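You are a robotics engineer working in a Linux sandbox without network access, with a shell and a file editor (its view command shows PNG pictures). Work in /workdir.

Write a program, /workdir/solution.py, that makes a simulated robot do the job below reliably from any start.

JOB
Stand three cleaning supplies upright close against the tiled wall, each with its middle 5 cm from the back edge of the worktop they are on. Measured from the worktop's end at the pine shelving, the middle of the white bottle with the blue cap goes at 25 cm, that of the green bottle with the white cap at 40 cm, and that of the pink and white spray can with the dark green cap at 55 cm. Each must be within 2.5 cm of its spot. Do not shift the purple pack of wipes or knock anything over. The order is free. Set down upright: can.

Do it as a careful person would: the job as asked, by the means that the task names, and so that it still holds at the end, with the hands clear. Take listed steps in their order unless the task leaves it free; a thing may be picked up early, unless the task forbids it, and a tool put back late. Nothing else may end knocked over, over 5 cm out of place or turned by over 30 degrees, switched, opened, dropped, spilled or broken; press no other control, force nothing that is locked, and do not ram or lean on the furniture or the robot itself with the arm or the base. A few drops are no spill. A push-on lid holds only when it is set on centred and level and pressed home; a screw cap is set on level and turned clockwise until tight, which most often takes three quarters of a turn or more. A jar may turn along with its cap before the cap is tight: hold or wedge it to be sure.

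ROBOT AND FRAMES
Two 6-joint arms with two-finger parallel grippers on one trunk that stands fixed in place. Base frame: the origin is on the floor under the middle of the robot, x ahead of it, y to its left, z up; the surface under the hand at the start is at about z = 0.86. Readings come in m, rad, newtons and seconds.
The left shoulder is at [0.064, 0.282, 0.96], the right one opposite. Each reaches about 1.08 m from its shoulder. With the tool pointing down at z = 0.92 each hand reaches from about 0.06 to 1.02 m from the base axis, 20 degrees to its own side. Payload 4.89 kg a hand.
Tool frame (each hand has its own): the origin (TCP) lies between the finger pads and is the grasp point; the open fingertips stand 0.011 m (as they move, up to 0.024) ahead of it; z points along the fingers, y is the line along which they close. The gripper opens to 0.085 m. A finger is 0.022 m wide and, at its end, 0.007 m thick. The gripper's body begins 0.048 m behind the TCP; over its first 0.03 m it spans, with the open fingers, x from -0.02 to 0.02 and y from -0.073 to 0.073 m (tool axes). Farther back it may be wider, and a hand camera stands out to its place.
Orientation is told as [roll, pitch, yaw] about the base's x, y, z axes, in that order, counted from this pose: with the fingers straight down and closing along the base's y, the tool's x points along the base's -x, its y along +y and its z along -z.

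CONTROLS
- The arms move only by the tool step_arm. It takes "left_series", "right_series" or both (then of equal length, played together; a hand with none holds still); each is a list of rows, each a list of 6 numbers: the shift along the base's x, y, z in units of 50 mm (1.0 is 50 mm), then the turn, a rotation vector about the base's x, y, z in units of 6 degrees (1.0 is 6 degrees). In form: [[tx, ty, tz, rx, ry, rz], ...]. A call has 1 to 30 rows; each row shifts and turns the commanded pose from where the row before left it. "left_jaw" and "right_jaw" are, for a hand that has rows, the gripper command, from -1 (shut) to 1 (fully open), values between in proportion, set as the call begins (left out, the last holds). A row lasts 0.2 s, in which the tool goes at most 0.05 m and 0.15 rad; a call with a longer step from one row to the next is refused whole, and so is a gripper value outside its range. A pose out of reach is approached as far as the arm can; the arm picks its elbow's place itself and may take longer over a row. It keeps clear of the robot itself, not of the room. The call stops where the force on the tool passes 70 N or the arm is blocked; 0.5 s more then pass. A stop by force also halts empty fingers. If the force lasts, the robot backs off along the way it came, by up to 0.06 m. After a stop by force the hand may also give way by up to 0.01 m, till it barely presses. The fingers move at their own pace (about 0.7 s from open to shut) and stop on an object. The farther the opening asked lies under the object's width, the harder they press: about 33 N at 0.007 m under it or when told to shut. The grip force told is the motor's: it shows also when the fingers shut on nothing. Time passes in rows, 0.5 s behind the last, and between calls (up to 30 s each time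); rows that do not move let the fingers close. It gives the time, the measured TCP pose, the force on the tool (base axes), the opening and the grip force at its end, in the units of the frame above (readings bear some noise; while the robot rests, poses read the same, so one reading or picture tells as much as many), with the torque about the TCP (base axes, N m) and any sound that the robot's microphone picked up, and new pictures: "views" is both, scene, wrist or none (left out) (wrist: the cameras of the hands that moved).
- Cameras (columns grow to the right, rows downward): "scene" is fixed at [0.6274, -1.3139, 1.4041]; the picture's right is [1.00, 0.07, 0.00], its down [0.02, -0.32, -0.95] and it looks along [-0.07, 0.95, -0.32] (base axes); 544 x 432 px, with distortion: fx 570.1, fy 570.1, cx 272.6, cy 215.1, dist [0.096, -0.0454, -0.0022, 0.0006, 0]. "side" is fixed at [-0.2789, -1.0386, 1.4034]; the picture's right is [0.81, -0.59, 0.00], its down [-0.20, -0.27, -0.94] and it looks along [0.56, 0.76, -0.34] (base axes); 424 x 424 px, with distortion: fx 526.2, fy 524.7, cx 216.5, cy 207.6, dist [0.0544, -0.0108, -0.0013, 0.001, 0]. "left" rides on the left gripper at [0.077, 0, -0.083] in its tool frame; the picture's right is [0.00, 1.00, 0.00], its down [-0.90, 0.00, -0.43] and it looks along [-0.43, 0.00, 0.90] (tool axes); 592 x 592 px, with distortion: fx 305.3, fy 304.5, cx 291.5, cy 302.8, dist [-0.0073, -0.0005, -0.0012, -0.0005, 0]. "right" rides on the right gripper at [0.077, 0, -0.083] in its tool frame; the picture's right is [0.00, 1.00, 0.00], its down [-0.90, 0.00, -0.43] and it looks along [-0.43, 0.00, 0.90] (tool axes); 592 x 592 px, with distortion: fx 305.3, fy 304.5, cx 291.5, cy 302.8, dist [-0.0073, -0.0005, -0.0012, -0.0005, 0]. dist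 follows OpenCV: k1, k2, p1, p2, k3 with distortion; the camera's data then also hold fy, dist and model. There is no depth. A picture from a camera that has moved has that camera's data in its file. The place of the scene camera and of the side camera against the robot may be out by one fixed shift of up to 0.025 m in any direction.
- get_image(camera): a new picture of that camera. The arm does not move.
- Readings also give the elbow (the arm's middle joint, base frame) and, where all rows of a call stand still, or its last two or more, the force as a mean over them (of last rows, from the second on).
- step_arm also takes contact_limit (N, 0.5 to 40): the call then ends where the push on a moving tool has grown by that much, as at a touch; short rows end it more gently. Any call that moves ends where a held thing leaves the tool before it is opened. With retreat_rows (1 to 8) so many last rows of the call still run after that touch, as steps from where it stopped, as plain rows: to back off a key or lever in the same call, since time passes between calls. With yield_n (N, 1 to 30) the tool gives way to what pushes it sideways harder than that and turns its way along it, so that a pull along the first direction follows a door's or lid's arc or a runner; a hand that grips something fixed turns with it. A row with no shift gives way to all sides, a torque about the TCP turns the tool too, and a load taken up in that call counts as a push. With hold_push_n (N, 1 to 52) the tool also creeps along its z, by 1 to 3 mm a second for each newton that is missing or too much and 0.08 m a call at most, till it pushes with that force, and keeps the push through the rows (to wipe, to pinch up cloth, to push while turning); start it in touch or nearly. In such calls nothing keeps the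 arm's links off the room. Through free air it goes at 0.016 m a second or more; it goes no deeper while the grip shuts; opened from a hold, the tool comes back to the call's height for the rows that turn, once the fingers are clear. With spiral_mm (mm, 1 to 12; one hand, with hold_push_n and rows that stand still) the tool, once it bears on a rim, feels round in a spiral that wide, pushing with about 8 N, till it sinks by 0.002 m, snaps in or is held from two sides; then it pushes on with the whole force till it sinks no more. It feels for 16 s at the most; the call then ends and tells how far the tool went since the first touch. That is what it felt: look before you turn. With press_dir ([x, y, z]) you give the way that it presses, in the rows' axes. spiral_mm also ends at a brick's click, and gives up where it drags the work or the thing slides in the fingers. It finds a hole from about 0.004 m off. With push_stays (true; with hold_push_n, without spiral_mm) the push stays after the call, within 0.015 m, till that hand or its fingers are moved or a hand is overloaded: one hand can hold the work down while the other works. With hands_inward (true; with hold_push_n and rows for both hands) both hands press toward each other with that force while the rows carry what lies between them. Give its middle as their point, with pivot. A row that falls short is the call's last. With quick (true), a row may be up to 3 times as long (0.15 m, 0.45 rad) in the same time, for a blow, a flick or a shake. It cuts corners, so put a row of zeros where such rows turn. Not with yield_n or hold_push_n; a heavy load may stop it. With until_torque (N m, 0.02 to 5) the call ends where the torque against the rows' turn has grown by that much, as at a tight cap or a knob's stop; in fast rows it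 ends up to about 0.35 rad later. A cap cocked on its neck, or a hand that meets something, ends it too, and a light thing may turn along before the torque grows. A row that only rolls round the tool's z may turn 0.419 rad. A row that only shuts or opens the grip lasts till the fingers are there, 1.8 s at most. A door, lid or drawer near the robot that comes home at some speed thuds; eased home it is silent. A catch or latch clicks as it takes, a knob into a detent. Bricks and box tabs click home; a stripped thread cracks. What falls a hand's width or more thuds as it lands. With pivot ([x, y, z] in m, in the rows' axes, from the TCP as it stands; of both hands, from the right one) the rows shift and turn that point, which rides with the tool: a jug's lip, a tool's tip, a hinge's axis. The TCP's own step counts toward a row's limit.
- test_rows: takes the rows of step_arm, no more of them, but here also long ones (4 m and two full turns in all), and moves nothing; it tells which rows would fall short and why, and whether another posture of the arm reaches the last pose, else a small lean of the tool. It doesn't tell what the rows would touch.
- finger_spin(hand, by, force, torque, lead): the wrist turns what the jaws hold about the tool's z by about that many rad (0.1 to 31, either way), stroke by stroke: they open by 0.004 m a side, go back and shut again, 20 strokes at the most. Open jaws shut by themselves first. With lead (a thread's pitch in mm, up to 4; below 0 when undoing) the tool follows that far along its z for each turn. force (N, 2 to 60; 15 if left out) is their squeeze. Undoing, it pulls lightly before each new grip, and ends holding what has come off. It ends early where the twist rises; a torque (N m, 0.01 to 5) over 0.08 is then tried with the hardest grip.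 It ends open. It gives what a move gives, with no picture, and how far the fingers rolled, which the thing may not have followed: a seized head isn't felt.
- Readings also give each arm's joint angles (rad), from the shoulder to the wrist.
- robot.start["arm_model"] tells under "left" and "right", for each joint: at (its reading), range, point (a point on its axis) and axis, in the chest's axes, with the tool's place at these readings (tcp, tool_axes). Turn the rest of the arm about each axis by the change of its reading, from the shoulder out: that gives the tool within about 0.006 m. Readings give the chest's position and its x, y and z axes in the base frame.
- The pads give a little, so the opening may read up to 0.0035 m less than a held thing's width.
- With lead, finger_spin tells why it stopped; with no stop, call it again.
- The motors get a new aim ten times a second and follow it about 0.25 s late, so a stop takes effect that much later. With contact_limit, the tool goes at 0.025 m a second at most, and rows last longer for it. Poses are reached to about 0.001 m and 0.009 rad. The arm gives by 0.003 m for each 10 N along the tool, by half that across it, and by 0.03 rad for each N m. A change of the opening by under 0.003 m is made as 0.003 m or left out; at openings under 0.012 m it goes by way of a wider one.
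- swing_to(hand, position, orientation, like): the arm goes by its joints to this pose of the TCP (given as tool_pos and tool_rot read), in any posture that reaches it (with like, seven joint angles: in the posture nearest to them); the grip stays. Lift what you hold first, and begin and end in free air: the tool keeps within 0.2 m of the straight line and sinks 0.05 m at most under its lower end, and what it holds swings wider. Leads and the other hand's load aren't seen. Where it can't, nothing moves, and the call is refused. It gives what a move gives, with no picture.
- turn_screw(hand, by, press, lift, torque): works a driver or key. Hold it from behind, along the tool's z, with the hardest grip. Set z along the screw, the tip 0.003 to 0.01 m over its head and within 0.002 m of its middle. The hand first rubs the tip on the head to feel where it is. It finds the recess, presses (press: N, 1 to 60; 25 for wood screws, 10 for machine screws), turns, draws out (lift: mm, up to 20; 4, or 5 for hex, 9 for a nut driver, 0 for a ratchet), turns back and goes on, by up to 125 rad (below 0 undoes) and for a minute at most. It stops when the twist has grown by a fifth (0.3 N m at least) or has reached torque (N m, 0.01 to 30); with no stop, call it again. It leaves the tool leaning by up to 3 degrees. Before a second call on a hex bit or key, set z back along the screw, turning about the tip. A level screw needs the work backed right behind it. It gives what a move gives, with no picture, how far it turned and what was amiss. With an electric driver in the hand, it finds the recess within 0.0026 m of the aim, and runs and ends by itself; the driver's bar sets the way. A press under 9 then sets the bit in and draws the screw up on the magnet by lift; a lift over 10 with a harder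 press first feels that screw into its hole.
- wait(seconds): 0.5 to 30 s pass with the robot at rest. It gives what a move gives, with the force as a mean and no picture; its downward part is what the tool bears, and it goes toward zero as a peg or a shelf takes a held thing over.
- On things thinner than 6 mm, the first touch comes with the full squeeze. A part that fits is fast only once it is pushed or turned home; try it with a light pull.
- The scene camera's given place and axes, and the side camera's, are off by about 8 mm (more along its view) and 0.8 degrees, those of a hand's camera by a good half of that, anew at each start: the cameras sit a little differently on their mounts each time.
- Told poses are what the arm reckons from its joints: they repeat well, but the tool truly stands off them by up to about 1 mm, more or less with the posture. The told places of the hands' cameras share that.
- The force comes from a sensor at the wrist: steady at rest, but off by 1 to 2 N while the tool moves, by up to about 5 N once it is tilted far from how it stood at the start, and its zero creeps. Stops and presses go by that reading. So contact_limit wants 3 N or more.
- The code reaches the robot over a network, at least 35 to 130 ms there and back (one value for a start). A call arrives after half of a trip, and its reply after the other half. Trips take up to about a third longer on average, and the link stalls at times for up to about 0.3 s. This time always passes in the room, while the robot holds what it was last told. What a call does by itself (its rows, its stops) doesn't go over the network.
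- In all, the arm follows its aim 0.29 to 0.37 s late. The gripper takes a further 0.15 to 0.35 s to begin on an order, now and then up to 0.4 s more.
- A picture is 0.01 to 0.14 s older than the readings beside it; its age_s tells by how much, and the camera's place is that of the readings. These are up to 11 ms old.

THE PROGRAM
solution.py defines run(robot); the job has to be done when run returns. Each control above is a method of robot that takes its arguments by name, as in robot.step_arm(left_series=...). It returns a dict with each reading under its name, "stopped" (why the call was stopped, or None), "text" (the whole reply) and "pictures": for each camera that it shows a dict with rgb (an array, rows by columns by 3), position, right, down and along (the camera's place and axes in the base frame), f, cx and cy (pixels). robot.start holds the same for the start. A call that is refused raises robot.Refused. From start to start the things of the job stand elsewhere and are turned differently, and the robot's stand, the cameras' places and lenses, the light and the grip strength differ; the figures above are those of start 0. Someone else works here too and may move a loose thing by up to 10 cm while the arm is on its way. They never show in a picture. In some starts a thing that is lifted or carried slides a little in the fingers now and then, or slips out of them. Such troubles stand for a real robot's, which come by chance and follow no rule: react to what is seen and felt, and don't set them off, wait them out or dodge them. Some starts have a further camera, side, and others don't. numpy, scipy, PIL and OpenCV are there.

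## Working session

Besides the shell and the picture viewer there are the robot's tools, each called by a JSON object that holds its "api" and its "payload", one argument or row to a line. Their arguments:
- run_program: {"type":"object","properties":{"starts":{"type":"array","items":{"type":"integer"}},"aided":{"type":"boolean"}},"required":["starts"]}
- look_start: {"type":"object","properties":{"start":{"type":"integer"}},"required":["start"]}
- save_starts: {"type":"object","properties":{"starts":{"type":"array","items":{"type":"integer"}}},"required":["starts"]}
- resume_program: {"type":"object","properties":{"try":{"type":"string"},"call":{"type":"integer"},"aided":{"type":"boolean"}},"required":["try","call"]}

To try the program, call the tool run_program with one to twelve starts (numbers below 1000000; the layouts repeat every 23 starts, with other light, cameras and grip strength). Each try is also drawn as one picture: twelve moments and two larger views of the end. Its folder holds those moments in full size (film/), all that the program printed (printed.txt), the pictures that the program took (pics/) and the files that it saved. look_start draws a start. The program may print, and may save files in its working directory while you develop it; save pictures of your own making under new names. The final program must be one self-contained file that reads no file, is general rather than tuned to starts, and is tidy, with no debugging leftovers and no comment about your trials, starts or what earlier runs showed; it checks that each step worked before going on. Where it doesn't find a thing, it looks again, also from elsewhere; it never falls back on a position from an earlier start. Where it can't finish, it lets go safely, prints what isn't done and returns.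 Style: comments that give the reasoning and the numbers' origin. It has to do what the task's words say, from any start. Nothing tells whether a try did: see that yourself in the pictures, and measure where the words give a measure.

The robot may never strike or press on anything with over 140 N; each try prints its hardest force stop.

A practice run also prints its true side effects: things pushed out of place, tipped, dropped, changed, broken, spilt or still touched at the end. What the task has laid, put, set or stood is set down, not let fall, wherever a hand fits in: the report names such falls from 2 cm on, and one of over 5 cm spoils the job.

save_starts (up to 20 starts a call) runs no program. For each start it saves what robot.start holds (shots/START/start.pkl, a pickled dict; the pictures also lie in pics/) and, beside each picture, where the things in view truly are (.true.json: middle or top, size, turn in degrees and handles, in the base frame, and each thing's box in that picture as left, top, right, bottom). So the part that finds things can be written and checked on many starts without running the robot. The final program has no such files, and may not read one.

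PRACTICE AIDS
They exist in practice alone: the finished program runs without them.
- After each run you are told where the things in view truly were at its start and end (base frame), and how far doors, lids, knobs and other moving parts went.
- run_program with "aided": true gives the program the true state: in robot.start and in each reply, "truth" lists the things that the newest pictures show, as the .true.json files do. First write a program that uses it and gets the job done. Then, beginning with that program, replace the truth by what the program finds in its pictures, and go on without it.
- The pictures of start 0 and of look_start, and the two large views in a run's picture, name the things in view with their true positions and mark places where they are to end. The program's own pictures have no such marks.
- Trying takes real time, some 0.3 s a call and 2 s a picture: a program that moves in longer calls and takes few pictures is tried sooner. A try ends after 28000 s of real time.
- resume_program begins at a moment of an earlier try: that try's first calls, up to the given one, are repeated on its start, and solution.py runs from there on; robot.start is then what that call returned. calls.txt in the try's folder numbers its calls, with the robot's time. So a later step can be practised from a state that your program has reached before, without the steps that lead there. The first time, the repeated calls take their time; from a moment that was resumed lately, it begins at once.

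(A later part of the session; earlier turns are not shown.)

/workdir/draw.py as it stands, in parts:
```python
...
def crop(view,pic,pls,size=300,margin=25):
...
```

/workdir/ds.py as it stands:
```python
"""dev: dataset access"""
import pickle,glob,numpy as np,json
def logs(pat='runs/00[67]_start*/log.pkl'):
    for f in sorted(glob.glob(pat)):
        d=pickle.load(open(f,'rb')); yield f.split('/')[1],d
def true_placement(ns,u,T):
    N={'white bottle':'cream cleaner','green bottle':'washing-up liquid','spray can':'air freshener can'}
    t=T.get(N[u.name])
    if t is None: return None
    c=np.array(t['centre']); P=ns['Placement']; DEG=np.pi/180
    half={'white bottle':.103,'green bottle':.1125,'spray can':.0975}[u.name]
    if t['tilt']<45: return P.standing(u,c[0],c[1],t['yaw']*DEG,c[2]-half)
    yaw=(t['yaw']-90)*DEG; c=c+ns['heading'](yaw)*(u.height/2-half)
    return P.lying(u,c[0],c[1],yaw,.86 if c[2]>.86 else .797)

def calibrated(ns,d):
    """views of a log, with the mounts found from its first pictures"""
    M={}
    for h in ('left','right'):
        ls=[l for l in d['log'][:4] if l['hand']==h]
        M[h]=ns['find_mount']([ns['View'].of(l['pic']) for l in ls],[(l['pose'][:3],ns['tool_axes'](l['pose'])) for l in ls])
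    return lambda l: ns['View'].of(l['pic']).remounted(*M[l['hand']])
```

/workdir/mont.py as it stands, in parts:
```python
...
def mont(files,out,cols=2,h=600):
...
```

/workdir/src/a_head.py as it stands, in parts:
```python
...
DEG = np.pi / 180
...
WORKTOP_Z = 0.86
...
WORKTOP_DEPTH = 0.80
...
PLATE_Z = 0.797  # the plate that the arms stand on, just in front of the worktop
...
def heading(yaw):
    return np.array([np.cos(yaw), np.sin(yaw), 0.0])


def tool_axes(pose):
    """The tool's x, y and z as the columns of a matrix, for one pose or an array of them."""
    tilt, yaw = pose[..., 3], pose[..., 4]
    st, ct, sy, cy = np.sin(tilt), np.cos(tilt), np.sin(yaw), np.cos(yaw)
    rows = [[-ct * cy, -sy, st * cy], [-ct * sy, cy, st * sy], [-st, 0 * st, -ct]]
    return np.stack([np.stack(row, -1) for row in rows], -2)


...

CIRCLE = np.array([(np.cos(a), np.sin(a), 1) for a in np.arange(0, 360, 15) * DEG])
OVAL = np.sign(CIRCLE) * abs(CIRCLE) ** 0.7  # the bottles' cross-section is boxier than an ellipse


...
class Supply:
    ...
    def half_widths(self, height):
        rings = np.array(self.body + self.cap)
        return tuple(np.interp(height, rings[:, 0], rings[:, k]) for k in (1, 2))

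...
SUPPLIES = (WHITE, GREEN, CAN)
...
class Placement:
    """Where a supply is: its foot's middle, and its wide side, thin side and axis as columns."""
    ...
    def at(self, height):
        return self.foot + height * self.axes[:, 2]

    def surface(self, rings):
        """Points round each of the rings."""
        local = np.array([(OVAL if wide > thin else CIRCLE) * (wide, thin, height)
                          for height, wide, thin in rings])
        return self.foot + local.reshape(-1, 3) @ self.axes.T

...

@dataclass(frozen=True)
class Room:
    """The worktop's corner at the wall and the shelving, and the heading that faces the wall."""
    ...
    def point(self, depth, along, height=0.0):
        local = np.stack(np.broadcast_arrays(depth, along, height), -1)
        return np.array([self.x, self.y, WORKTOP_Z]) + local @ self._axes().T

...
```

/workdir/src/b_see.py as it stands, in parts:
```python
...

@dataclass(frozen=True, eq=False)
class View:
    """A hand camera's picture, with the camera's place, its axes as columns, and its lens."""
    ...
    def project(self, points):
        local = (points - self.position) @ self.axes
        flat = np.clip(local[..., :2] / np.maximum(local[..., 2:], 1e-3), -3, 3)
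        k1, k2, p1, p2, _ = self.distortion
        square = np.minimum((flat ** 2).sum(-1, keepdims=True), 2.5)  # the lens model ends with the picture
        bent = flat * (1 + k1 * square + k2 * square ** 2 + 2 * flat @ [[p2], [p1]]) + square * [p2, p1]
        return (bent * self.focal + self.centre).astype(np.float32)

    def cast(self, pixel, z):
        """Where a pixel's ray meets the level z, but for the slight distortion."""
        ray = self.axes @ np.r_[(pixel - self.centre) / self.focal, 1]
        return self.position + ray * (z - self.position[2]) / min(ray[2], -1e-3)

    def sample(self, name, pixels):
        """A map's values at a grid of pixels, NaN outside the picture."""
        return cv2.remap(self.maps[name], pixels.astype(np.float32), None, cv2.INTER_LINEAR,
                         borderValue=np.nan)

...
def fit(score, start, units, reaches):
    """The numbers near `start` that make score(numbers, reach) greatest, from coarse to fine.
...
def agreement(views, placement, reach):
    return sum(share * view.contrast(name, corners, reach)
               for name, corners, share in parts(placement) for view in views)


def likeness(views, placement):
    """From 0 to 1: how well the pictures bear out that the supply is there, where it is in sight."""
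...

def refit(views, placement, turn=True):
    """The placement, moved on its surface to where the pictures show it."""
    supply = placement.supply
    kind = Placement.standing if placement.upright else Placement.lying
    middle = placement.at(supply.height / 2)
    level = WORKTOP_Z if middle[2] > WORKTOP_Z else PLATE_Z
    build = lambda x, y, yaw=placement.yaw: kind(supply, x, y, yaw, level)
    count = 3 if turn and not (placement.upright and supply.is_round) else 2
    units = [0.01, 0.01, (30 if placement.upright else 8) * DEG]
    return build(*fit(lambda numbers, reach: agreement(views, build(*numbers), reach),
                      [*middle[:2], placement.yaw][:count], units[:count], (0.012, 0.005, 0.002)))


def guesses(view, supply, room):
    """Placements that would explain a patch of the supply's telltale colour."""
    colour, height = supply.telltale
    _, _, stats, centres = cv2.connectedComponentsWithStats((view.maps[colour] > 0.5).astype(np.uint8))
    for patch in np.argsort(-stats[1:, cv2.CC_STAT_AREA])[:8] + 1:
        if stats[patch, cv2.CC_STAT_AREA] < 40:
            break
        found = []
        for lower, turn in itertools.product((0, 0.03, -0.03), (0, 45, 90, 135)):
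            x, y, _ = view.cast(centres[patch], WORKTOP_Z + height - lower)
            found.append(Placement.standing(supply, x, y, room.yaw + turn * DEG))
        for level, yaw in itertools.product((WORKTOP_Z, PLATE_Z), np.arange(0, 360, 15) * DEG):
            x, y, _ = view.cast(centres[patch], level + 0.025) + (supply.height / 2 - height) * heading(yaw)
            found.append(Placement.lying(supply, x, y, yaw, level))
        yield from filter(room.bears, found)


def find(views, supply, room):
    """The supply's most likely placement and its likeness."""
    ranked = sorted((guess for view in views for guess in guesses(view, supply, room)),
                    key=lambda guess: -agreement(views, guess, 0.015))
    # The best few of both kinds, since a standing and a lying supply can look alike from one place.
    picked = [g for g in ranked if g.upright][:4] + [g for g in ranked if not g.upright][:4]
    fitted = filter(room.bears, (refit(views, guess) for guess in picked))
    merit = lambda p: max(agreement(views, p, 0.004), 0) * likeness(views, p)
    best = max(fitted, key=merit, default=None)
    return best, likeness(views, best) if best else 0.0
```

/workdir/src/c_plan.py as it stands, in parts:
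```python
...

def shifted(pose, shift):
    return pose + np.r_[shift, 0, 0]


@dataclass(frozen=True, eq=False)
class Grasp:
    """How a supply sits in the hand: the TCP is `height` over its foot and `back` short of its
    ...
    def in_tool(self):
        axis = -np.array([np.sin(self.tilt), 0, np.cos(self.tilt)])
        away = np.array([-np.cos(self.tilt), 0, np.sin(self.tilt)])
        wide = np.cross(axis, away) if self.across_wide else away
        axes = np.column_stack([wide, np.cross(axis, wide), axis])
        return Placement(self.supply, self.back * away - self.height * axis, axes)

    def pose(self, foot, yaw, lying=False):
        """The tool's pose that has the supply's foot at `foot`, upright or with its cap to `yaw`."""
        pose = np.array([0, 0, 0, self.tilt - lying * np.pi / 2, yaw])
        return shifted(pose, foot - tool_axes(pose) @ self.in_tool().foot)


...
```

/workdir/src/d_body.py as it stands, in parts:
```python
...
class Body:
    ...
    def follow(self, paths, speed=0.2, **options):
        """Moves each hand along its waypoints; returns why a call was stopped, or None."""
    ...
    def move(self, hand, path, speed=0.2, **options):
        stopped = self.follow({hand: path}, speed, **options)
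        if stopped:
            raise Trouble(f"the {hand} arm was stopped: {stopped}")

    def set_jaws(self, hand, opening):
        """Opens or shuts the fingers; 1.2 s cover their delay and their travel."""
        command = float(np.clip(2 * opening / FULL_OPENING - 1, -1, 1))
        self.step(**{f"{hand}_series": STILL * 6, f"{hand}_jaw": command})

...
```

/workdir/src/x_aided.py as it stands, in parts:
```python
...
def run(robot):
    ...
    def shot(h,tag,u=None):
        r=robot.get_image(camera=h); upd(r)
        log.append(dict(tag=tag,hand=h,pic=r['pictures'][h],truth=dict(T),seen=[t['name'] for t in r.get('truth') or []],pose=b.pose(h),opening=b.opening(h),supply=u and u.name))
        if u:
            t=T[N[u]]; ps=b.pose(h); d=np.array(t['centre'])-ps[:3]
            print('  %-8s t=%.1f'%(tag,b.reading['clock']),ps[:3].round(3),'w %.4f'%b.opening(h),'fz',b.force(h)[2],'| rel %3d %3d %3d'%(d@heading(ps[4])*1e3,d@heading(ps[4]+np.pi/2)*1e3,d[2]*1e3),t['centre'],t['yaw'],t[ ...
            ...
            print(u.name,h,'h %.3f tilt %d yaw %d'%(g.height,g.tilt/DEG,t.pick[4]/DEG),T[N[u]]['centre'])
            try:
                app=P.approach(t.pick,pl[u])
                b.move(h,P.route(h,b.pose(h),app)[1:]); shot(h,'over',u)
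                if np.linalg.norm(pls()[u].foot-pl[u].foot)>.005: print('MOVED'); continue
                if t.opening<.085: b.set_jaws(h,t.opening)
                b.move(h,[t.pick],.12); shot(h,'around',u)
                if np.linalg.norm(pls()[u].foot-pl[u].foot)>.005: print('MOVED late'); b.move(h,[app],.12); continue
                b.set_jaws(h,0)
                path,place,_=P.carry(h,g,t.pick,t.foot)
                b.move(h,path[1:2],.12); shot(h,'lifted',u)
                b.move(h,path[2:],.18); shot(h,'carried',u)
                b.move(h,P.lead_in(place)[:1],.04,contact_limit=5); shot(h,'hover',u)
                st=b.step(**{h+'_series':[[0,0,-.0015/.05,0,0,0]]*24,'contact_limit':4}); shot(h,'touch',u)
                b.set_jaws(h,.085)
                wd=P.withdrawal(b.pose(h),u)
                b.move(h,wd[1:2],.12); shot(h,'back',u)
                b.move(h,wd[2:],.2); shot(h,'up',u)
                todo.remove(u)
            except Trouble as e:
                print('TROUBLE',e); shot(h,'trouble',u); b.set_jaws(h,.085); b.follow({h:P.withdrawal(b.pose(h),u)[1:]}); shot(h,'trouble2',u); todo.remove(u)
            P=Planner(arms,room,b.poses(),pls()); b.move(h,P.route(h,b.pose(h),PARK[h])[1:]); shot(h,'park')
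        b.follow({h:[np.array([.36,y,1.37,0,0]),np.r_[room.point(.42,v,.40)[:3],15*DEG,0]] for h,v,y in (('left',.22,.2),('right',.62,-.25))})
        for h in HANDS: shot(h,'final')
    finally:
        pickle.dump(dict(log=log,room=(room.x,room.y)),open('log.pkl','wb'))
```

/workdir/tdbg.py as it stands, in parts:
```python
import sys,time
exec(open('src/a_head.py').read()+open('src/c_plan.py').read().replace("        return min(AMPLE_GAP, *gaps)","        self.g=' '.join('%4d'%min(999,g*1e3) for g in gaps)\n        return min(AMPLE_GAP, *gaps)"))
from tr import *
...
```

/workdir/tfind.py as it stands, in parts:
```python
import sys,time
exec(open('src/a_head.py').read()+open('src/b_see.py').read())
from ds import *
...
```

View /workdir/pics/a.png

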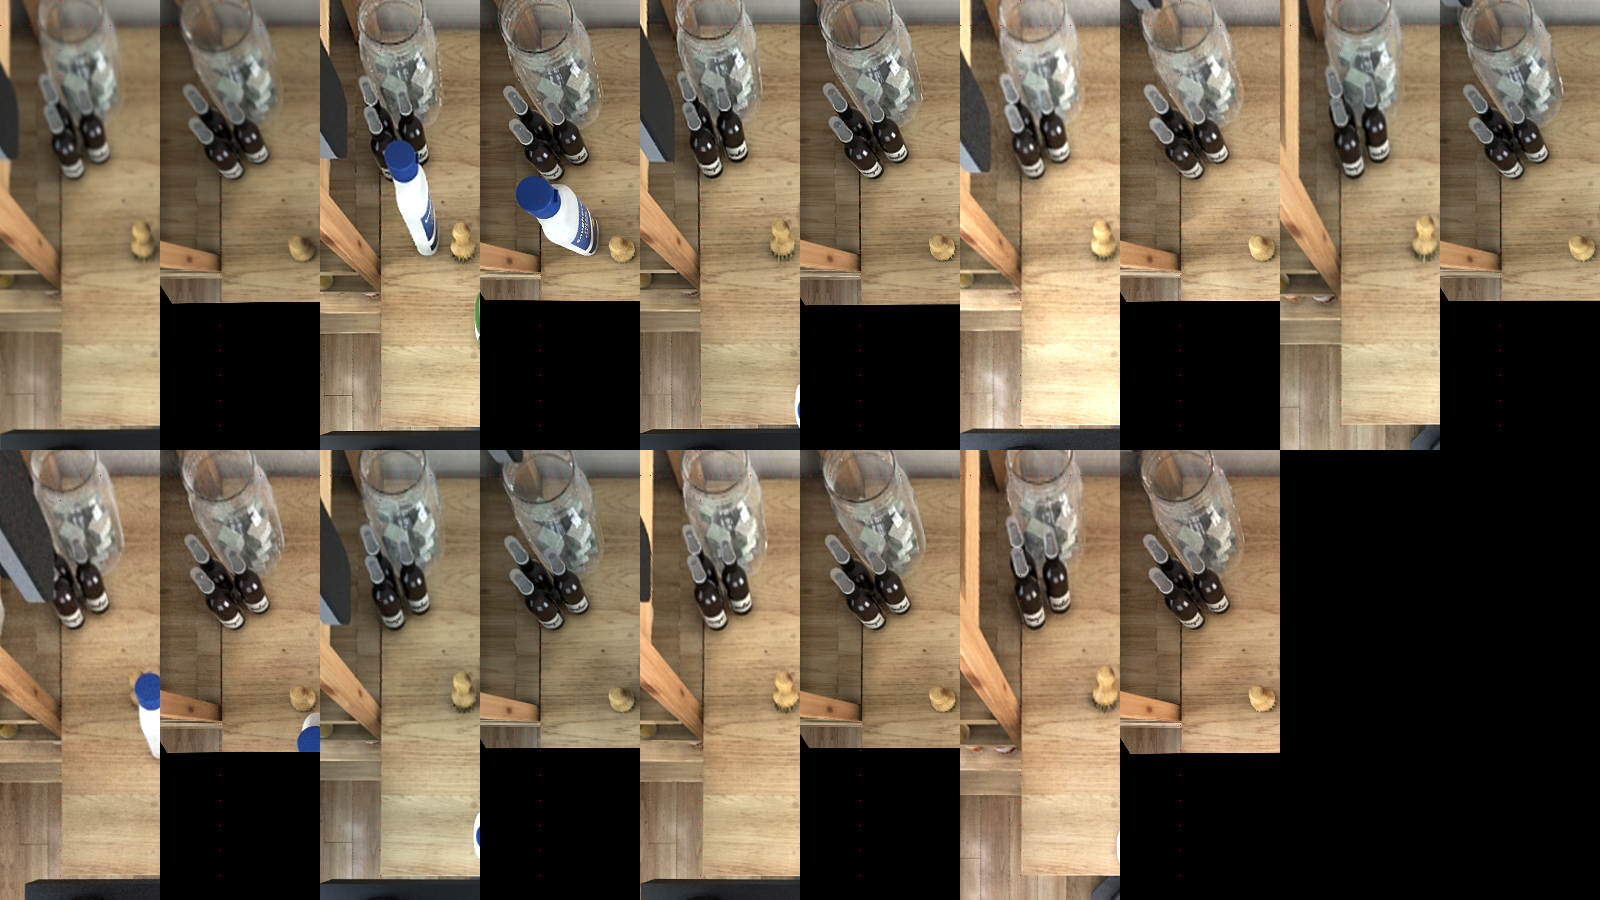

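```bash
cd /workdir && python3 - <<'EOF'
s=open('src/b_see.py').read()
a=s.index("def guesses(")
s=s[:a]+'''def guesses(view, supply, room):
    """For each patch of the supply's telltale colour, the standing and the lying placement that
    explain it best. From one place the two can look alike."""
    colour, height = supply.telltale
    _, _, stats, centres = cv2.connectedComponentsWithStats((view.maps[colour] > 0.5).astype(np.uint8))
    for patch in np.argsort(-stats[1:, cv2.CC_STAT_AREA])[:8] + 1:
        if stats[patch, cv2.CC_STAT_AREA] < 40:
            break
        standing, lying = [], []
        for rise, turn in itertools.product((-0.03, 0, 0.03), np.arange(0, 180, 45) * DEG):
            x, y, _ = view.cast(centres[patch], WORKTOP_Z + height + rise)
            standing.append(Placement.standing(supply, x, y, room.yaw + turn))
        for level, yaw in itertools.product((WORKTOP_Z, PLATE_Z), np.arange(0, 360, 15) * DEG):
            x, y, _ = view.cast(centres[patch], level + 0.025) + (supply.height / 2 - height) * heading(yaw)
            lying.append(Placement.lying(supply, x, y, yaw, level))
        for kind in (standing, lying):
            yield from sorted(filter(room.bears, kind), key=lambda p: -agreement([view], p, 0.015))[:1]


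def find(views, supply, room):
    """The supply's most likely placement and its likeness."""
    rough = [refit([view], guess, reaches=[0.012]) for view in views for guess in guesses(view, supply, room)]
    rough.sort(key=lambda placement: -likeness(views, placement))
    fitted = filter(room.bears, (refit(views, placement) for placement in rough[:5]))
    merit = lambda placement: max(agreement(views, placement, 0.004), 0) * likeness(views, placement)
    best = max(fitted, key=merit, default=None)
    return best, likeness(views, best) if best else 0.0


def beside(views, name, line, way, reach):
    """For each view and each point of a line, a map's mean toward `way` and its mean away from it."""
    points = line[:, None] + np.array([[1], [0.6], [0.25], [-0.25], [-0.6], [-1]]) * reach * way
    values = np.array([view.sample(name, view.project(points)) for view in views])
    return values[..., :3].mean(axis=-1), values[..., 3:].mean(axis=-1)


def back_edge(views, room, reach):
    """The length of the room's back edge that shows wood in front of white tiles, over all views."""
    line, way = room.point(0, np.arange(0, 1, 0.02)), -heading(room.yaw)
    wood, white = (np.subtract(*beside(views, name, line, way, reach)) for name in ("wood", "white"))
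    return 0.02 * np.nansum(np.minimum(wood, -white))


def end_edge(views, room, reach):
    """The length of the room's end that shows wood beside something darker: a gap, a lower shelf
    or the floor. The step is capped, so that what counts is its length."""
    line, way = room.point(np.arange(0.25, WORKTOP_DEPTH, 0.01), 0), heading(room.yaw - np.pi / 2)
    step = np.clip(np.subtract(*beside(views, "light", line, way, reach)) / 0.2, -1, 1)
    return 0.01 * np.nansum(step * beside(views, "wood", line, way, 0.03)[0])


def find_room(views):
    """The room whose edges the pictures show, or None. It is sought all over the arms' reach."""
    rooms = [Room(x, 0.5, yaw) for x in np.arange(0.6, 1.3, 0.01) for yaw in np.arange(-15, 16, 2.5) * DEG]
    rough = max(rooms, key=lambda room: back_edge(views, room, 0.02))
    x, yaw = fit(lambda n, reach: back_edge(views, Room(n[0], rough.y, n[1]), reach),
                 [rough.x, rough.yaw], [0.01, DEG], (0.012, 0.006))
    rooms = [Room(*Room(x, rough.y, yaw).point(0, along)[:2], yaw) for along in np.arange(-0.5, 0.5, 0.003)]
    rough = max(rooms, key=lambda room: end_edge(views, room, 0.008))
    both = lambda n, reach: back_edge(views, Room(*n), reach) + end_edge(views, Room(*n), reach)
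    room = Room(*fit(both, [rough.x, rough.y, rough.yaw], [0.01, 0.01, DEG], (0.006, 0.004)))
    return room if min(back_edge(views, room, 0.008), end_edge(views, room, 0.008)) > 0.2 else None
'''
s=s.replace("def refit(views, placement, turn=True):","def refit(views, placement, turn=True, reaches=(0.012, 0.005, 0.002)):")
s=s.replace("units[:count], (0.012, 0.005, 0.002)))","units[:count], reaches))")
open('src/b_see.py','w').write(s)
EOF
cat > troom.py <<'EOF'
import sys,time
exec(open('src/a_head.py').read()+open('src/b_see.py').read())
from ds import *
for name,d in logs(*sys.argv[1:]):
    V=calibrated(globals(),d); true=Room(*d['room'],0); vs=[V(l) for l in d['log'][:4]]; out=name[4:]
    for n in (2,4):
        t0=time.time(); r=find_room(vs[:n]); dt=time.time()-t0
        if r is None: out+=' NONE'; continue
        e=[(r.point(.05,a)-true.point(.05,a))[:2]*1e3 for a in(.25,.55)]
        others=max(end_edge(vs[:n],Room(*r.point(0,a)[:2],r.yaw),.008) for a in np.arange(-.5,.5,.003) if abs(a)>.015)
        out+=' | %s %s yaw %.2f back %.2f end %.2f other %.2f %.1fs'%(e[0].round(),e[1].round(),r.yaw/DEG,back_edge(vs[:n],r,.008),end_edge(vs[:n],r,.008),others,dt)
    print(out)
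EOF
python3 troom.py; python3 tfind.py
```

```text
start0 | [-1. -6.] [-1. -6.] yaw -0.11 back 0.51 end 0.48 other 0.14 0.4s | [-1. -5.] [-2. -5.] yaw -0.11 back 1.53 end 0.69 other 0.19 0.7s
start1 | [-8. -2.] [-9. -2.] yaw -0.10 back 0.50 end 0.41 other 0.20 0.4s | [-7.  1.] [-6.  1.] yaw 0.25 back 1.20 end 0.50 other 0.31 0.7s
start10 | [  5. -21.] [ -4. -21.] yaw -1.56 back 0.34 end 0.40 other 0.20 0.4s | [3. 3.] [5. 3.] yaw 0.36 back 0.88 end 0.63 other 0.28 0.7s
start2 | [-5. -7.] [-7. -7.] yaw -0.42 back 0.36 end 0.56 other 0.17 0.4s | [-3. -2.] [-2. -2.] yaw 0.07 back 1.10 end 0.75 other 0.24 0.6s
start4 | [4. 1.] [6. 1.] yaw 0.31 back 0.44 end 0.74 other 0.21 0.4s | [4. 1.] [6. 1.] yaw 0.36 back 1.28 end 0.96 other 0.34 0.7s
start5 | [ 1. -0.] [ 2. -0.] yaw 0.26 back 0.40 end 0.39 other 0.13 0.4s | [-1. -1.] [ 1. -1.] yaw 0.33 back 1.08 end 0.59 other 0.20 0.6s
start6 | [ 7. -4.] [ 7. -4.] yaw -0.15 back 0.23 end 0.54 other 0.17 0.4s | [ 5. -4.] [ 3. -4.] yaw -0.26 back 0.72 end 0.77 other 0.26 0.7s
start7 | [-5. -0.] [ 1. -0.] yaw 1.29 back 0.50 end 0.34 other 0.16 0.4s | [-3. -7.] [-4. -7.] yaw -0.07 back 1.39 end 0.69 other 0.21 0.7s
start8 | [15. -1.] [16. -1.] yaw 0.19 back 0.27 end 0.71 other 0.19 0.4s | [ 4. -2.] [ 4. -2.] yaw 0.01 back 1.12 end 0.92 other 0.34 0.7s
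start0 white q 0.63 up [-0. -1.  0.] yaw -1 true q 0.62 0.7s 0.6
start0 green q 0.65 up [-0. -1.  1.] yaw -4 true q 0.65 0.7s 0.6
start0 spray q 0.59 up [ 0. -1.  1.] yaw -22 true q 0.57 0.4s 0.6
start1 white q 0.55 up [-2.  0.  0.] yaw -1 true q 0.50 0.7s 0.6
start1 green q 0.73 up [-2.  0.  1.] yaw -5 true q 0.69 0.7s 0.6
start1 spray q 0.61 up [-1. -1.  1.] yaw 47 true q 0.55 0.2s 0.6
start10 white q 0.62 up [1. 0. 0.] yaw 2 true q 0.59 0.6s 0.5
start10 green q 0.50 up [-3. -1.  1.] yaw 7 true q 0.44 0.7s 0.5
start10 spray q 0.45 up [-3. -0.  1.] yaw -74 true q 0.47 0.4s 0.5
start2 white q 0.60 up [ 0. -0.  0.] yaw 0 true q 0.59 0.6s 0.5
start2 green q 0.57 up [-2.  1.  1.] yaw 2 true q 0.52 0.8s 0.5
start2 spray q 0.51 up [-3.  2.  1.] yaw -25 true q 0.45 0.3s 0.5
start4 white q 0.67 up [ 3. -1.  0.] yaw 0 true q 0.56 0.6s 0.5
start4 green q 0.69 up [ 2. -0.  1.] yaw -6 true q 0.61 0.7s 0.5
start4 spray q 0.59 up [ 2. -3.  1.] yaw 63 true q 0.46 0.2s 0.5
start5 white q 0.48 up [-0. -2.  0.] yaw -1 true q 0.46 0.6s 0.5
start5 green q 0.61 up [ 1. -1.  1.] yaw -6 true q 0.59 0.7s 0.5
start5 spray q 0.49 up [ 0. -0.  1.] yaw -71 true q 0.49 0.3s 0.5
start6 white q 0.67 up [-1.  1.  0.] yaw 0 true q 0.65 0.6s 0.5
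start6 green q 0.70 up [-1. -0.  1.] yaw -3 true q 0.71 0.7s 0.5
start6 spray q 0.52 up [-2. -2.  1.] yaw 63 true q 0.45 0.3s 0.5
start7 white q 0.59 up [-2. -2.  0.] yaw 0 true q 0.50 0.6s 0.5
start7 green q 0.60 up [-2. -0.  1.] yaw 14 true q 0.51 0.8s 0.5
start7 spray q 0.39 up [-1. -6.  1.] yaw -79 true q 0.41 0.3s 0.5
start8 white q 0.55 up [-1.  0.  0.] yaw 2 true q 0.53 0.6s 0.5
start8 green q 0.61 up [-1.  1.  1.] yaw 7 true q 0.60 0.7s 0.5
start8 spray q 0.70 up [ 6. -1.  1.] yaw 51 true q 0.35 0.3s 0.5
```

```bash
cd /workdir && python3 - <<'EOF'
s=open('src/c_plan.py').read()
a=s.index("@dataclass(frozen=True, eq=False)\nclass Grasp"); b=s.index("@dataclass(frozen=True, eq=False)\nclass Transfer")
g=s[a:b]; s=s[:a]+s[b:]
sh='''def shifted(pose, shift):
    return pose + np.r_[shift, 0, 0]


'''
s=s.replace(sh,'')
open('src/c_plan.py','w').write(s)
g=g.replace('''    def pose(self, foot''','''    def held_at(self, pose):
        """Where the supply is when the tool has that pose."""
        inside, axes = self.in_tool(), tool_axes(pose)
        return Placement(self.supply, pose[:3] + axes @ inside.foot, axes @ inside.axes)

    def pose(self, foot''')
h=open('src/a_head.py').read()
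h=h.replace("def tool_axes(pose):",sh+"def tool_axes(pose):")
h=h.replace("@dataclass(frozen=True)\nclass Room:",g+"@dataclass(frozen=True)\nclass Room:")
open('src/a_head.py','w').write(h)
s=open('src/b_see.py').read()
s=s.replace("def guesses(",'''def refit_grasp(view, pose, grasp):
    """The grasp as the holding hand's picture shows it: a supply can slide and swing between the pads."""
    build = lambda height, back, tilt: replace(grasp, height=height, back=back, tilt=tilt)
    before, units = np.array([grasp.height, grasp.back, grasp.tilt]), np.array([0.02, 0.015, 8 * DEG])

    def score(numbers, reach):
        change = np.linalg.norm((numbers - before) / units)  # where the picture can't tell, it stays
        return agreement([view], build(*numbers).held_at(pose), reach) - 0.01 * change

    starts = [before + (slide, 0, swing * DEG) for slide in np.arange(-0.01, 0.08, 0.01)
              for swing in range(-30, 31, 6)]
    starts = [before] + sorted(starts, key=lambda numbers: -score(numbers, 0.006))[:2]
    fitted = [fit(score, start, units, (0.005, 0.002)) for start in starts]
    return build(*max(fitted, key=lambda numbers: score(numbers, 0.003)))


def guesses(''')
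open('src/b_see.py','w').write(s)
EOF
cat > thand.py <<'EOF'
import sys,time
exec(open('src/a_head.py').read()+open('src/b_see.py').read())
from ds import *; from draw import crop; from mont import mont
ims=[]; E={}; rng=np.random.default_rng(0)
for name,d in logs(*sys.argv[1:]):
    V=calibrated(globals(),d)
    for i,l in enumerate(d['log']):
        if l['tag'] not in('around','lifted','carried','hover','touch'): continue
        u=[s for s in SUPPLIES if s.name==l['supply']][0]
        tp=true_placement(globals(),u,l['truth']); ps=l['pose']
        g=Grasp(u,ps[2]-tp.foot[2],(tp.foot-ps[:3])@heading(ps[4]),ps[3])
        if l['tag']=='around': g0=g; continue
        v=V(l); row=[]
        for g1 in (g0,replace(g0,height=g0.height-.025),replace(g0,tilt=g0.tilt+12*DEG),replace(g0,tilt=g0.tilt-12*DEG,height=g0.height-.01)):
            t0=time.time(); f=refit_grasp(v,ps,g1); dt=time.time()-t0; p=f.held_at(ps)
            row.append([(f.height-g.height)*1e3,(p.foot-tp.foot)@heading(ps[4])*1e3,(f.tilt-g.tilt)/DEG])
            if np.linalg.norm(p.foot-tp.foot)>.012 and len(ims)<20:
                im=crop(v,l['pic'],[tp,p]); cv2.putText(im,'%s %d %s %d %d %d'%(name[4:],i,l['tag'],*row[-1]),(5,20),0,.5,(255,255,255),2); ims.append(im)
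        E.setdefault((l['tag'],u.name),[]).append(row)
np.set_printoptions(linewidth=200,suppress=True)
for k in sorted(E): e=np.array(E[k]); print(k,len(e),'same: mean',e[:,0].mean(0).round(1),'max',abs(e[:,0]).max(0).round(1),'| off: mean',e[:,1:].mean((0,1)).round(1),'max',abs(e[:,1:]).max((0,1)).round(1))
print(dt)
if ims: mont(ims,'pics/a.png',5,300)
EOF
python3 thand.py
```

```text
('carried', 'green bottle') 9 same: mean [5.3 3.2 0.2] max [19.6 11.   2. ] | off: mean [1.7 0.7 2. ] max [19.5 11.   7.7]
('carried', 'spray can') 9 same: mean [ 1.3  3.2 -0.2] max [2.1 5.2 1.7] | off: mean [0.8 2.8 0.5] max [4.5 5.5 9.2]
('carried', 'white bottle') 7 same: mean [-2.8 -1.4  2.2] max [9.8 3.7 3.7] | off: mean [-0.5 -2.   2.1] max [29.2 10.1  7.1]
('hover', 'green bottle') 9 same: mean [ 5.1  3.2 -0.2] max [18.5  8.4  2.5] | off: mean [4.9 3.2 0.3] max [24.4 14.2  9.4]
('hover', 'spray can') 8 same: mean [ 1.2  3.6 -0.3] max [2.9 5.9 0.6] | off: mean [ 0.8  3.5 -0.1] max [4.2 8.3 8.2]
('hover', 'white bottle') 7 same: mean [-2.9 -1.7  1.8] max [9.3 3.7 4.5] | off: mean [-4.9 -3.2  2.8] max [21.3 11.2 10.5]
('lifted', 'green bottle') 9 same: mean [9.6 0.3 0.7] max [57.   8.6  2.7] | off: mean [ 2.8 -0.5  1.4] max [57.   9.1  9.1]
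('lifted', 'spray can') 9 same: mean [ 1.5  2.2 -0.3] max [2.5 3.5 1.4] | off: mean [ 3.9  2.2 -0.3] max [36.2  6.4  9.9]
('lifted', 'white bottle') 7 same: mean [ 1.6 -3.9  2.2] max [10.7 13.7  6.3] | off: mean [ 2.1 -4.3  2.2] max [28.  13.5  6.5]
('touch', 'green bottle') 9 same: mean [ 9.7  6.5 -1.4] max [23.8 13.   4.9] | off: mean [12.9  8.4 -1.5] max [30.9 18.4  5.9]
('touch', 'spray can') 8 same: mean [ 2.1  3.9 -0.5] max [6.5 6.  1.7] | off: mean [ 1.6  3.8 -0.6] max [6.5 6.5 7. ]
('touch', 'white bottle') 7 same: mean [-1.4 -2.3  2.3] max [11.5  9.6  5.8] | off: mean [-3.3 -2.2  2. ] max [14.1  9.5  6.8]
0.08664321899414062
```

View /workdir/pics/a.png

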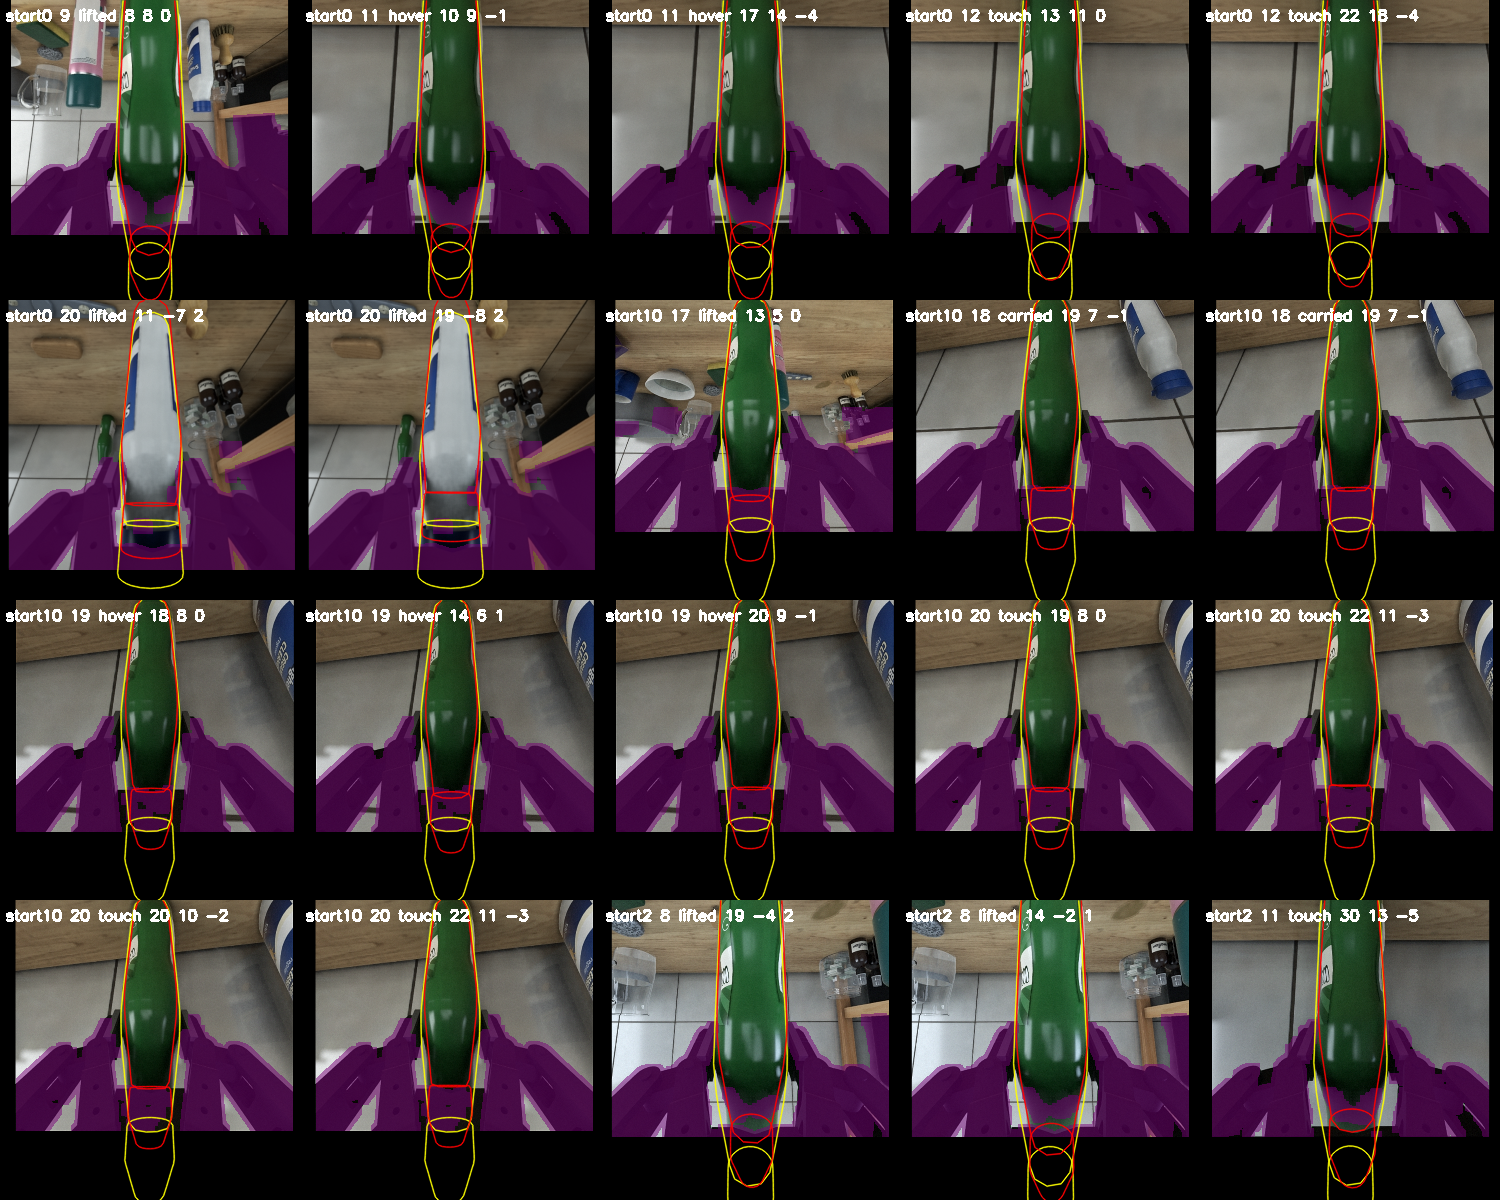

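```bash
cd /workdir && python3 - <<'EOF'
s=open('src/x_aided.py').read()
a=s.index("                b.set_jaws(h,0)"); b=s.index("                todo.remove(u)\n            except")
s=s[:a]+'''                for dz,dt in ((.008,0),(.02,0),(.04,0),(.06,0),(.01,-10),(.03,-20),(.02,8)):
                    b.move(h,[t.pick+np.array([0,0,dz,dt*DEG,0])],.12); shot(h,'offset',u)
                b.move(h,[app],.12)
'''+s[b:]
s=s[:s.index("        b.follow({h:[np.array([.36,y,1.37,0,0]),np.r_[room.point(.42,v,.40)[:3],15*DEG,0]] for h,v,y")]+s[s.index("    finally:"):]
s=s.replace("        if u:\n","        if 0:\n")
open('src/x_offsets.py','w').write(s)
EOF
cat src/a_head.py src/c_plan.py src/d_body.py src/x_offsets.py > solution.py
```

```text
(no output)
```

{"api": "run_program", "payload": {
  "starts": [14,15],
  "aided": true
}}

```text
start 14: the program ran to its end; ended at 103 s after 72 calls; force stops 0; side effects: none; picture: runs/008_start14/film.png
truly, at the start (base frame, m): cream cleaner middle [0.491, 0.11, 0.963], turned 0.0 degrees; kitchen unit worktop top [0.591, -0.303, 0.86], turned -90.0 degrees; washing-up liquid middle [0.257, 0.195, 0.972], turned 0.0 degrees; air freshener can middle [0.46, 0.194, 0.957], turned 126.0 degrees; pack of floor wipes middle [0.273, -0.44, 0.886], turned 78.0 degrees; lid middle [0.46, 0.194, 1.05], turned 126.0 degrees; cream cleaner flip lid middle [0.491, 0.11, 1.07], turned to -0.0 degrees (shut 0.0, open 150.0); towel roll middle [0.616, 0.43, 1.051]; sign slider middle [0.592, 0.473, 1.278], slid to 0.0 (shut 0.0, open 0.058); sponge middle [0.53, -0.27, 0.876]; dishwasher sign middle [0.621, 0.478, 1.278], turned 0.0 degrees; nail brush middle [0.615, -0.08, 0.877], turned 88.0 degrees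; spray arm middle [0.545, -0.07, 0.868], turned 84.0 degrees; vinegar mister button middle [0.703, 0.32, 0.981], slid to -0.0 (shut 0.0, open 0.004); vinegar mister cap middle [0.703, 0.32, 0.978], turned -70.0 degrees; wooden scrubbing brush middle [0.54, 0.18, 0.907], turned 0.0 degrees
truly, at the end (base frame, m): cream cleaner middle [0.491, 0.11, 0.963], turned 0.0 degrees; kitchen unit worktop top [0.591, -0.303, 0.86], turned -90.0 degrees; washing-up liquid middle [0.257, 0.195, 0.972], turned 0.0 degrees; air freshener can middle [0.46, 0.194, 0.957], turned 126.0 degrees; pack of floor wipes middle [0.273, -0.44, 0.886], turned 78.0 degrees; sign slider middle [0.592, 0.473, 1.278], slid to 0.0 (shut 0.0, open 0.058); sesame jar middle [0.582, 0.468, 1.544], turned -90.0 degrees; dishwasher sign middle [0.621, 0.478, 1.278], turned 0.0 degrees; lid middle [0.46, 0.194, 1.05], turned 126.0 degrees; cream cleaner flip lid middle [0.491, 0.11, 1.07], turned to -0.0 degrees (shut 0.0, open 150.0); dishwasher door middle [0.331, 0.65, 0.987], turned to 89.0 degrees (shut 0.0, open 89.0)
truly, parts that move: cream cleaner flip lid turns from 0 (shut) to 150 (open) degrees: -0 at the start, -0 to -0 on the way, -0 at the end; sign slider slides from 0 (shut) to 58 (open) mm: 0 at the start, 0 to 0 on the way, 0 at the end; vinegar mister button slides from 0 (shut) to 4 (open) mm: -0 at the start, -0 to -0 on the way, -0 at the end; water mister button slides from 0 (shut) to 4 (open) mm: -0 at the start, -0 to -0 on the way, -0 at the end; dishwasher door turns from 0 (shut) to 89 (open) degrees: 89 at the start, 89 to 89 on the way, 89 at the end; top kitchen unit drawer slides from 0 (shut) to 655 (open) mm: 0 at the start, 0 to 0 on the way, 0 at the end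; soap mister button slides from 0 (shut) to 4 (open) mm: -0 at the start, -0 to -0 on the way, -0 at the end
green bottle left h 0.140 tilt 37 yaw 0 [0.257, 0.195, 0.972]
spray can right h 0.138 tilt 49 yaw 0 [0.46, 0.194, 0.957]
white bottle right h 0.140 tilt 55 yaw 155 [0.491, 0.11, 0.963]

start 15: the program ran to its end; ended at 99 s after 74 calls; force stops 0; side effects: none; picture: runs/008_start15/film.png
truly, at the start (base frame, m): cream cleaner middle [0.409, 0.117, 0.963], turned 0.0 degrees; kitchen unit worktop top [0.591, -0.303, 0.86], turned -90.0 degrees; washing-up liquid middle [0.269, -0.114, 0.972], turned 0.0 degrees; air freshener can middle [0.457, -0.173, 0.957], turned 29.0 degrees; pack of floor wipes middle [0.332, -0.801, 0.886], turned -100.0 degrees; cream cleaner flip lid middle [0.409, 0.117, 1.07], turned to -0.0 degrees (shut 0.0, open 150.0); lid middle [0.457, -0.173, 1.05], turned 29.0 degrees; wooden scrubbing brush middle [0.54, 0.18, 0.907], turned 0.0 degrees; sponge middle [0.53, -0.27, 0.876]; sign slider middle [0.592, 0.473, 1.278], slid to 0.0 (shut 0.0, open 0.058); towel roll middle [0.616, 0.43, 1.051]; steel scourer middle [0.64, -0.33, 0.877]; vinegar bowl middle [0.55, -0.44, 0.894], turned 0.0 degrees; dishwasher sign middle [0.621, 0.478, 1.278], turned 0.0 degrees; nail brush middle [0.615, -0.08, 0.877], turned 88.0 degrees; vinegar mister cap middle [0.703, 0.32, 0.978], turned -70.0 degrees
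truly, at the end (base frame, m): cream cleaner middle [0.409, 0.117, 0.963], turned 0.0 degrees; kitchen unit worktop top [0.591, -0.303, 0.86], turned -90.0 degrees; washing-up liquid middle [0.269, -0.114, 0.972], turned 0.0 degrees; air freshener can middle [0.457, -0.173, 0.957], turned 28.0 degrees; pack of floor wipes middle [0.332, -0.801, 0.886], turned -100.0 degrees; sign slider middle [0.592, 0.473, 1.278], slid to 0.0 (shut 0.0, open 0.058); dishwasher sign middle [0.621, 0.478, 1.278], turned 0.0 degrees; cream cleaner flip lid middle [0.409, 0.117, 1.07], turned to -0.0 degrees (shut 0.0, open 150.0); lid middle [0.457, -0.173, 1.05], turned 28.0 degrees; dishwasher door middle [0.331, 0.65, 0.987], turned to 89.0 degrees (shut 0.0, open 89.0)
truly, parts that move: cream cleaner flip lid turns from 0 (shut) to 150 (open) degrees: -0 at the start, -0 to -0 on the way, -0 at the end; sign slider slides from 0 (shut) to 58 (open) mm: 0 at the start, 0 to 0 on the way, 0 at the end; water mister button slides from 0 (shut) to 4 (open) mm: -0 at the start, -0 to -0 on the way, -0 at the end; vinegar mister button slides from 0 (shut) to 4 (open) mm: -0 at the start, -0 to -0 on the way, -0 at the end; dishwasher door turns from 0 (shut) to 89 (open) degrees: 89 at the start, 89 to 89 on the way, 89 at the end; top kitchen unit drawer slides from 0 (shut) to 655 (open) mm: 0 at the start, 0 to 0 on the way, 0 at the end
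white bottle left h 0.160 tilt 38 yaw 0 [0.409, 0.117, 0.963]
green bottle right h 0.140 tilt 37 yaw 0 [0.269, -0.114, 0.972]
spray can right h 0.138 tilt 49 yaw -59 [0.457, -0.173, 0.957]
TROUBLE the right arm was stopped: the right hand fell short
```

```bash
cd /workdir && python3 - <<'EOF'
s=open('src/b_see.py').read()
a=s.index("def refit_grasp("); b=s.index("def guesses(")
s=s[:a]+'''class GripWatch:
    """Follows a supply between the pads, where it can slide and swing. Its foot is mostly out of
    the holding hand's picture, so its labels are matched to how they looked when it was gripped."""

    UNITS = np.array([0.02, 0.015, 8 * DEG])

    def __init__(self, view, pose, grasp):
        supply = grasp.supply
        heights = np.arange(0.004, supply.height, 0.003)
        rings = np.column_stack([heights, *supply.half_widths(heights)])
        held = grasp.held_at(pose)
        points = held.surface(rings, FINE_CIRCLE).reshape(len(rings), -1, 3)
        outward, to_camera = points - held.at(heights[:, None])[:, None], view.position - points
        facing = (outward * to_camera).sum(axis=-1) > 0
        self.marks = ((points[facing] - held.foot) @ held.axes)[None]
        self.grasp, self.colours = grasp, ("white", *supply.colours)
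        self.looks = self.read(view, held)

    def read(self, view, held):
        pixels = view.project(held.foot + self.marks @ held.axes.T)
        return np.array([view.sample(name, pixels) for name in self.colours])

    def update(self, view, pose):
        build = lambda height, back, tilt: replace(self.grasp, height=height, back=back, tilt=tilt)
        before = np.array([self.grasp.height, self.grasp.back, self.grasp.tilt])

        def score(numbers, reach):
            held = build(*numbers).held_at(pose)
            mismatch = np.nanmean(np.r_[np.square(self.read(view, held) - self.looks).ravel(), 1])
            change = np.linalg.norm((numbers - before) / self.UNITS)  # in doubt, it hasn't moved
            return KA * agreement([view], held, reach) - mismatch - KC * change

        starts = [before + (slide, 0, swing * DEG) for slide in np.arange(0, 0.07, 0.008)
                  for swing in range(-30, 31, 6)]
        starts = [before] + sorted(starts, key=lambda numbers: -score(numbers, 0.006))[:2]
        fitted = [fit(score, start, self.UNITS, (0.005, 0.002)) for start in starts]
        self.grasp = build(*max(fitted, key=lambda numbers: score(numbers, 0.003)))
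        return self.grasp


'''+s[b:]
open('src/b_see.py','w').write(s)
s=open('src/a_head.py').read()
s=s.replace('''CIRCLE = np.array([(np.cos(a), np.sin(a), 1) for a in np.arange(0, 360, 15) * DEG])
OVAL = np.sign(CIRCLE) * abs(CIRCLE) ** 0.7  # the bottles' cross-section is boxier than an ellipse
''','''FINE_CIRCLE = np.array([(np.cos(a), np.sin(a), 1) for a in np.arange(0, 360, 5) * DEG])
CIRCLE = FINE_CIRCLE[::3]
''')
s=s.replace('''    def surface(self, rings):
        """Points round each of the rings."""
        local = np.array([(OVAL if wide > thin else CIRCLE) * (wide, thin, height)
''','''    def surface(self, rings, circle=CIRCLE):
        """Points round each of the rings."""
        oval = np.sign(circle) * abs(circle) ** 0.7  # the bottles are boxier than an ellipse
        local = np.array([(oval if wide > thin else circle) * (wide, thin, height)
''')
open('src/a_head.py','w').write(s)
EOF
cat > thand.py <<'EOF'
import sys,time
exec(open('src/a_head.py').read()+open('src/b_see.py').read())
from ds import *; from draw import crop; from mont import mont
np.set_printoptions(linewidth=200,suppress=True)
cases=[]
for name,d in logs('runs/00[678]_start*/log.pkl'):
    V=calibrated(globals(),d)
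    for i,l in enumerate(d['log']):
        if l['tag'] not in('around','lifted','carried','touch','offset'): continue
        u=[s for s in SUPPLIES if s.name==l['supply']][0]
        tp=true_placement(globals(),u,l['truth']); ps=l['pose']
        g=Grasp(u,ps[2]-tp.foot[2],(tp.foot-ps[:3])@heading(ps[4]),ps[3]); v=V(l)
        for k in list(v.maps):
            if k not in ('white',u,*u.colours): del v.maps[k]
        if l['tag']=='around': ref=(v,ps,g); continue
        cases.append((name,i,l['tag'],u,ref,v,ps,g))
for KA,KC in eval(sys.argv[1]):
    E={}
    for name,i,tag,u,ref,v,ps,g in cases:
        t0=time.time(); f=GripWatch(*ref).update(v,ps); dt=time.time()-t0
        e=[(f.height-g.height)*1e3,(f.held_at(ps).foot-g.held_at(ps).foot)@heading(ps[4])*1e3,(f.tilt-g.tilt)/DEG]
        E.setdefault((tag=='offset',u.name),[]).append(e)
        if len(sys.argv)>2 and abs(e[0])>6: print(name,i,tag,u.name,np.round(e),'true',round((g.height-ref[2].height)*1e3),round((g.tilt-ref[2].tilt)/DEG))
    print(KA,KC,'%.2fs'%dt)
    for k in sorted(E): e=abs(np.array(E[k])); print('  ',k,len(e),'mean',e.mean(0).round(1),'max',e.max(0).round(1))
EOF
python3 thand.py "[(0,.001),(.03,.002),(.1,.003)]"
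```

```text
0 0.001 0.22s
   (False, 'green bottle') 27 mean [1.3 1.6 0.9] max [2.9 7.5 3.1]
   (False, 'spray can') 26 mean [0.8 0.8 0.7] max [1.8 2.1 3.1]
   (False, 'white bottle') 21 mean [1.6 7.2 2.1] max [ 4.5 65.6 17.3]
   (True, 'green bottle') 14 mean [2.2 1.  0.8] max [5.  2.  1.5]
   (True, 'spray can') 13 mean [1.3 0.8 1.2] max [5.  1.7 3.6]
   (True, 'white bottle') 14 mean [3.5 5.1 1.9] max [15.9 51.8  9.1]
0.03 0.002 0.21s
   (False, 'green bottle') 27 mean [1.2 1.5 0.7] max [3.  6.6 2.1]
   (False, 'spray can') 26 mean [1.1 0.8 0.7] max [2.  2.7 3.9]
   (False, 'white bottle') 21 mean [1.6 6.9 2.1] max [ 4.4 66.1 17.7]
   (True, 'green bottle') 14 mean [1.9 0.8 0.6] max [5.1 1.8 1. ]
   (True, 'spray can') 13 mean [1.2 0.7 1. ] max [4.5 1.9 2.9]
   (True, 'white bottle') 14 mean [3.2 1.6 1.4] max [12.3 12.8  9.1]
0.1 0.003 0.19s
   (False, 'green bottle') 27 mean [1.3 1.5 0.8] max [2.9 6.6 1.9]
   (False, 'spray can') 26 mean [1.3 1.1 0.6] max [3.2 2.6 2.4]
   (False, 'white bottle') 21 mean [1.7 3.8 1.1] max [ 5.  44.9 10.5]
   (True, 'green bottle') 14 mean [1.5 0.6 0.6] max [3.9 1.  1. ]
   (True, 'spray can') 13 mean [0.7 0.9 0.7] max [2.5 2.  1.9]
   (True, 'white bottle') 14 mean [2.2 1.8 1.6] max [ 5.2 16.4  9.8]
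```

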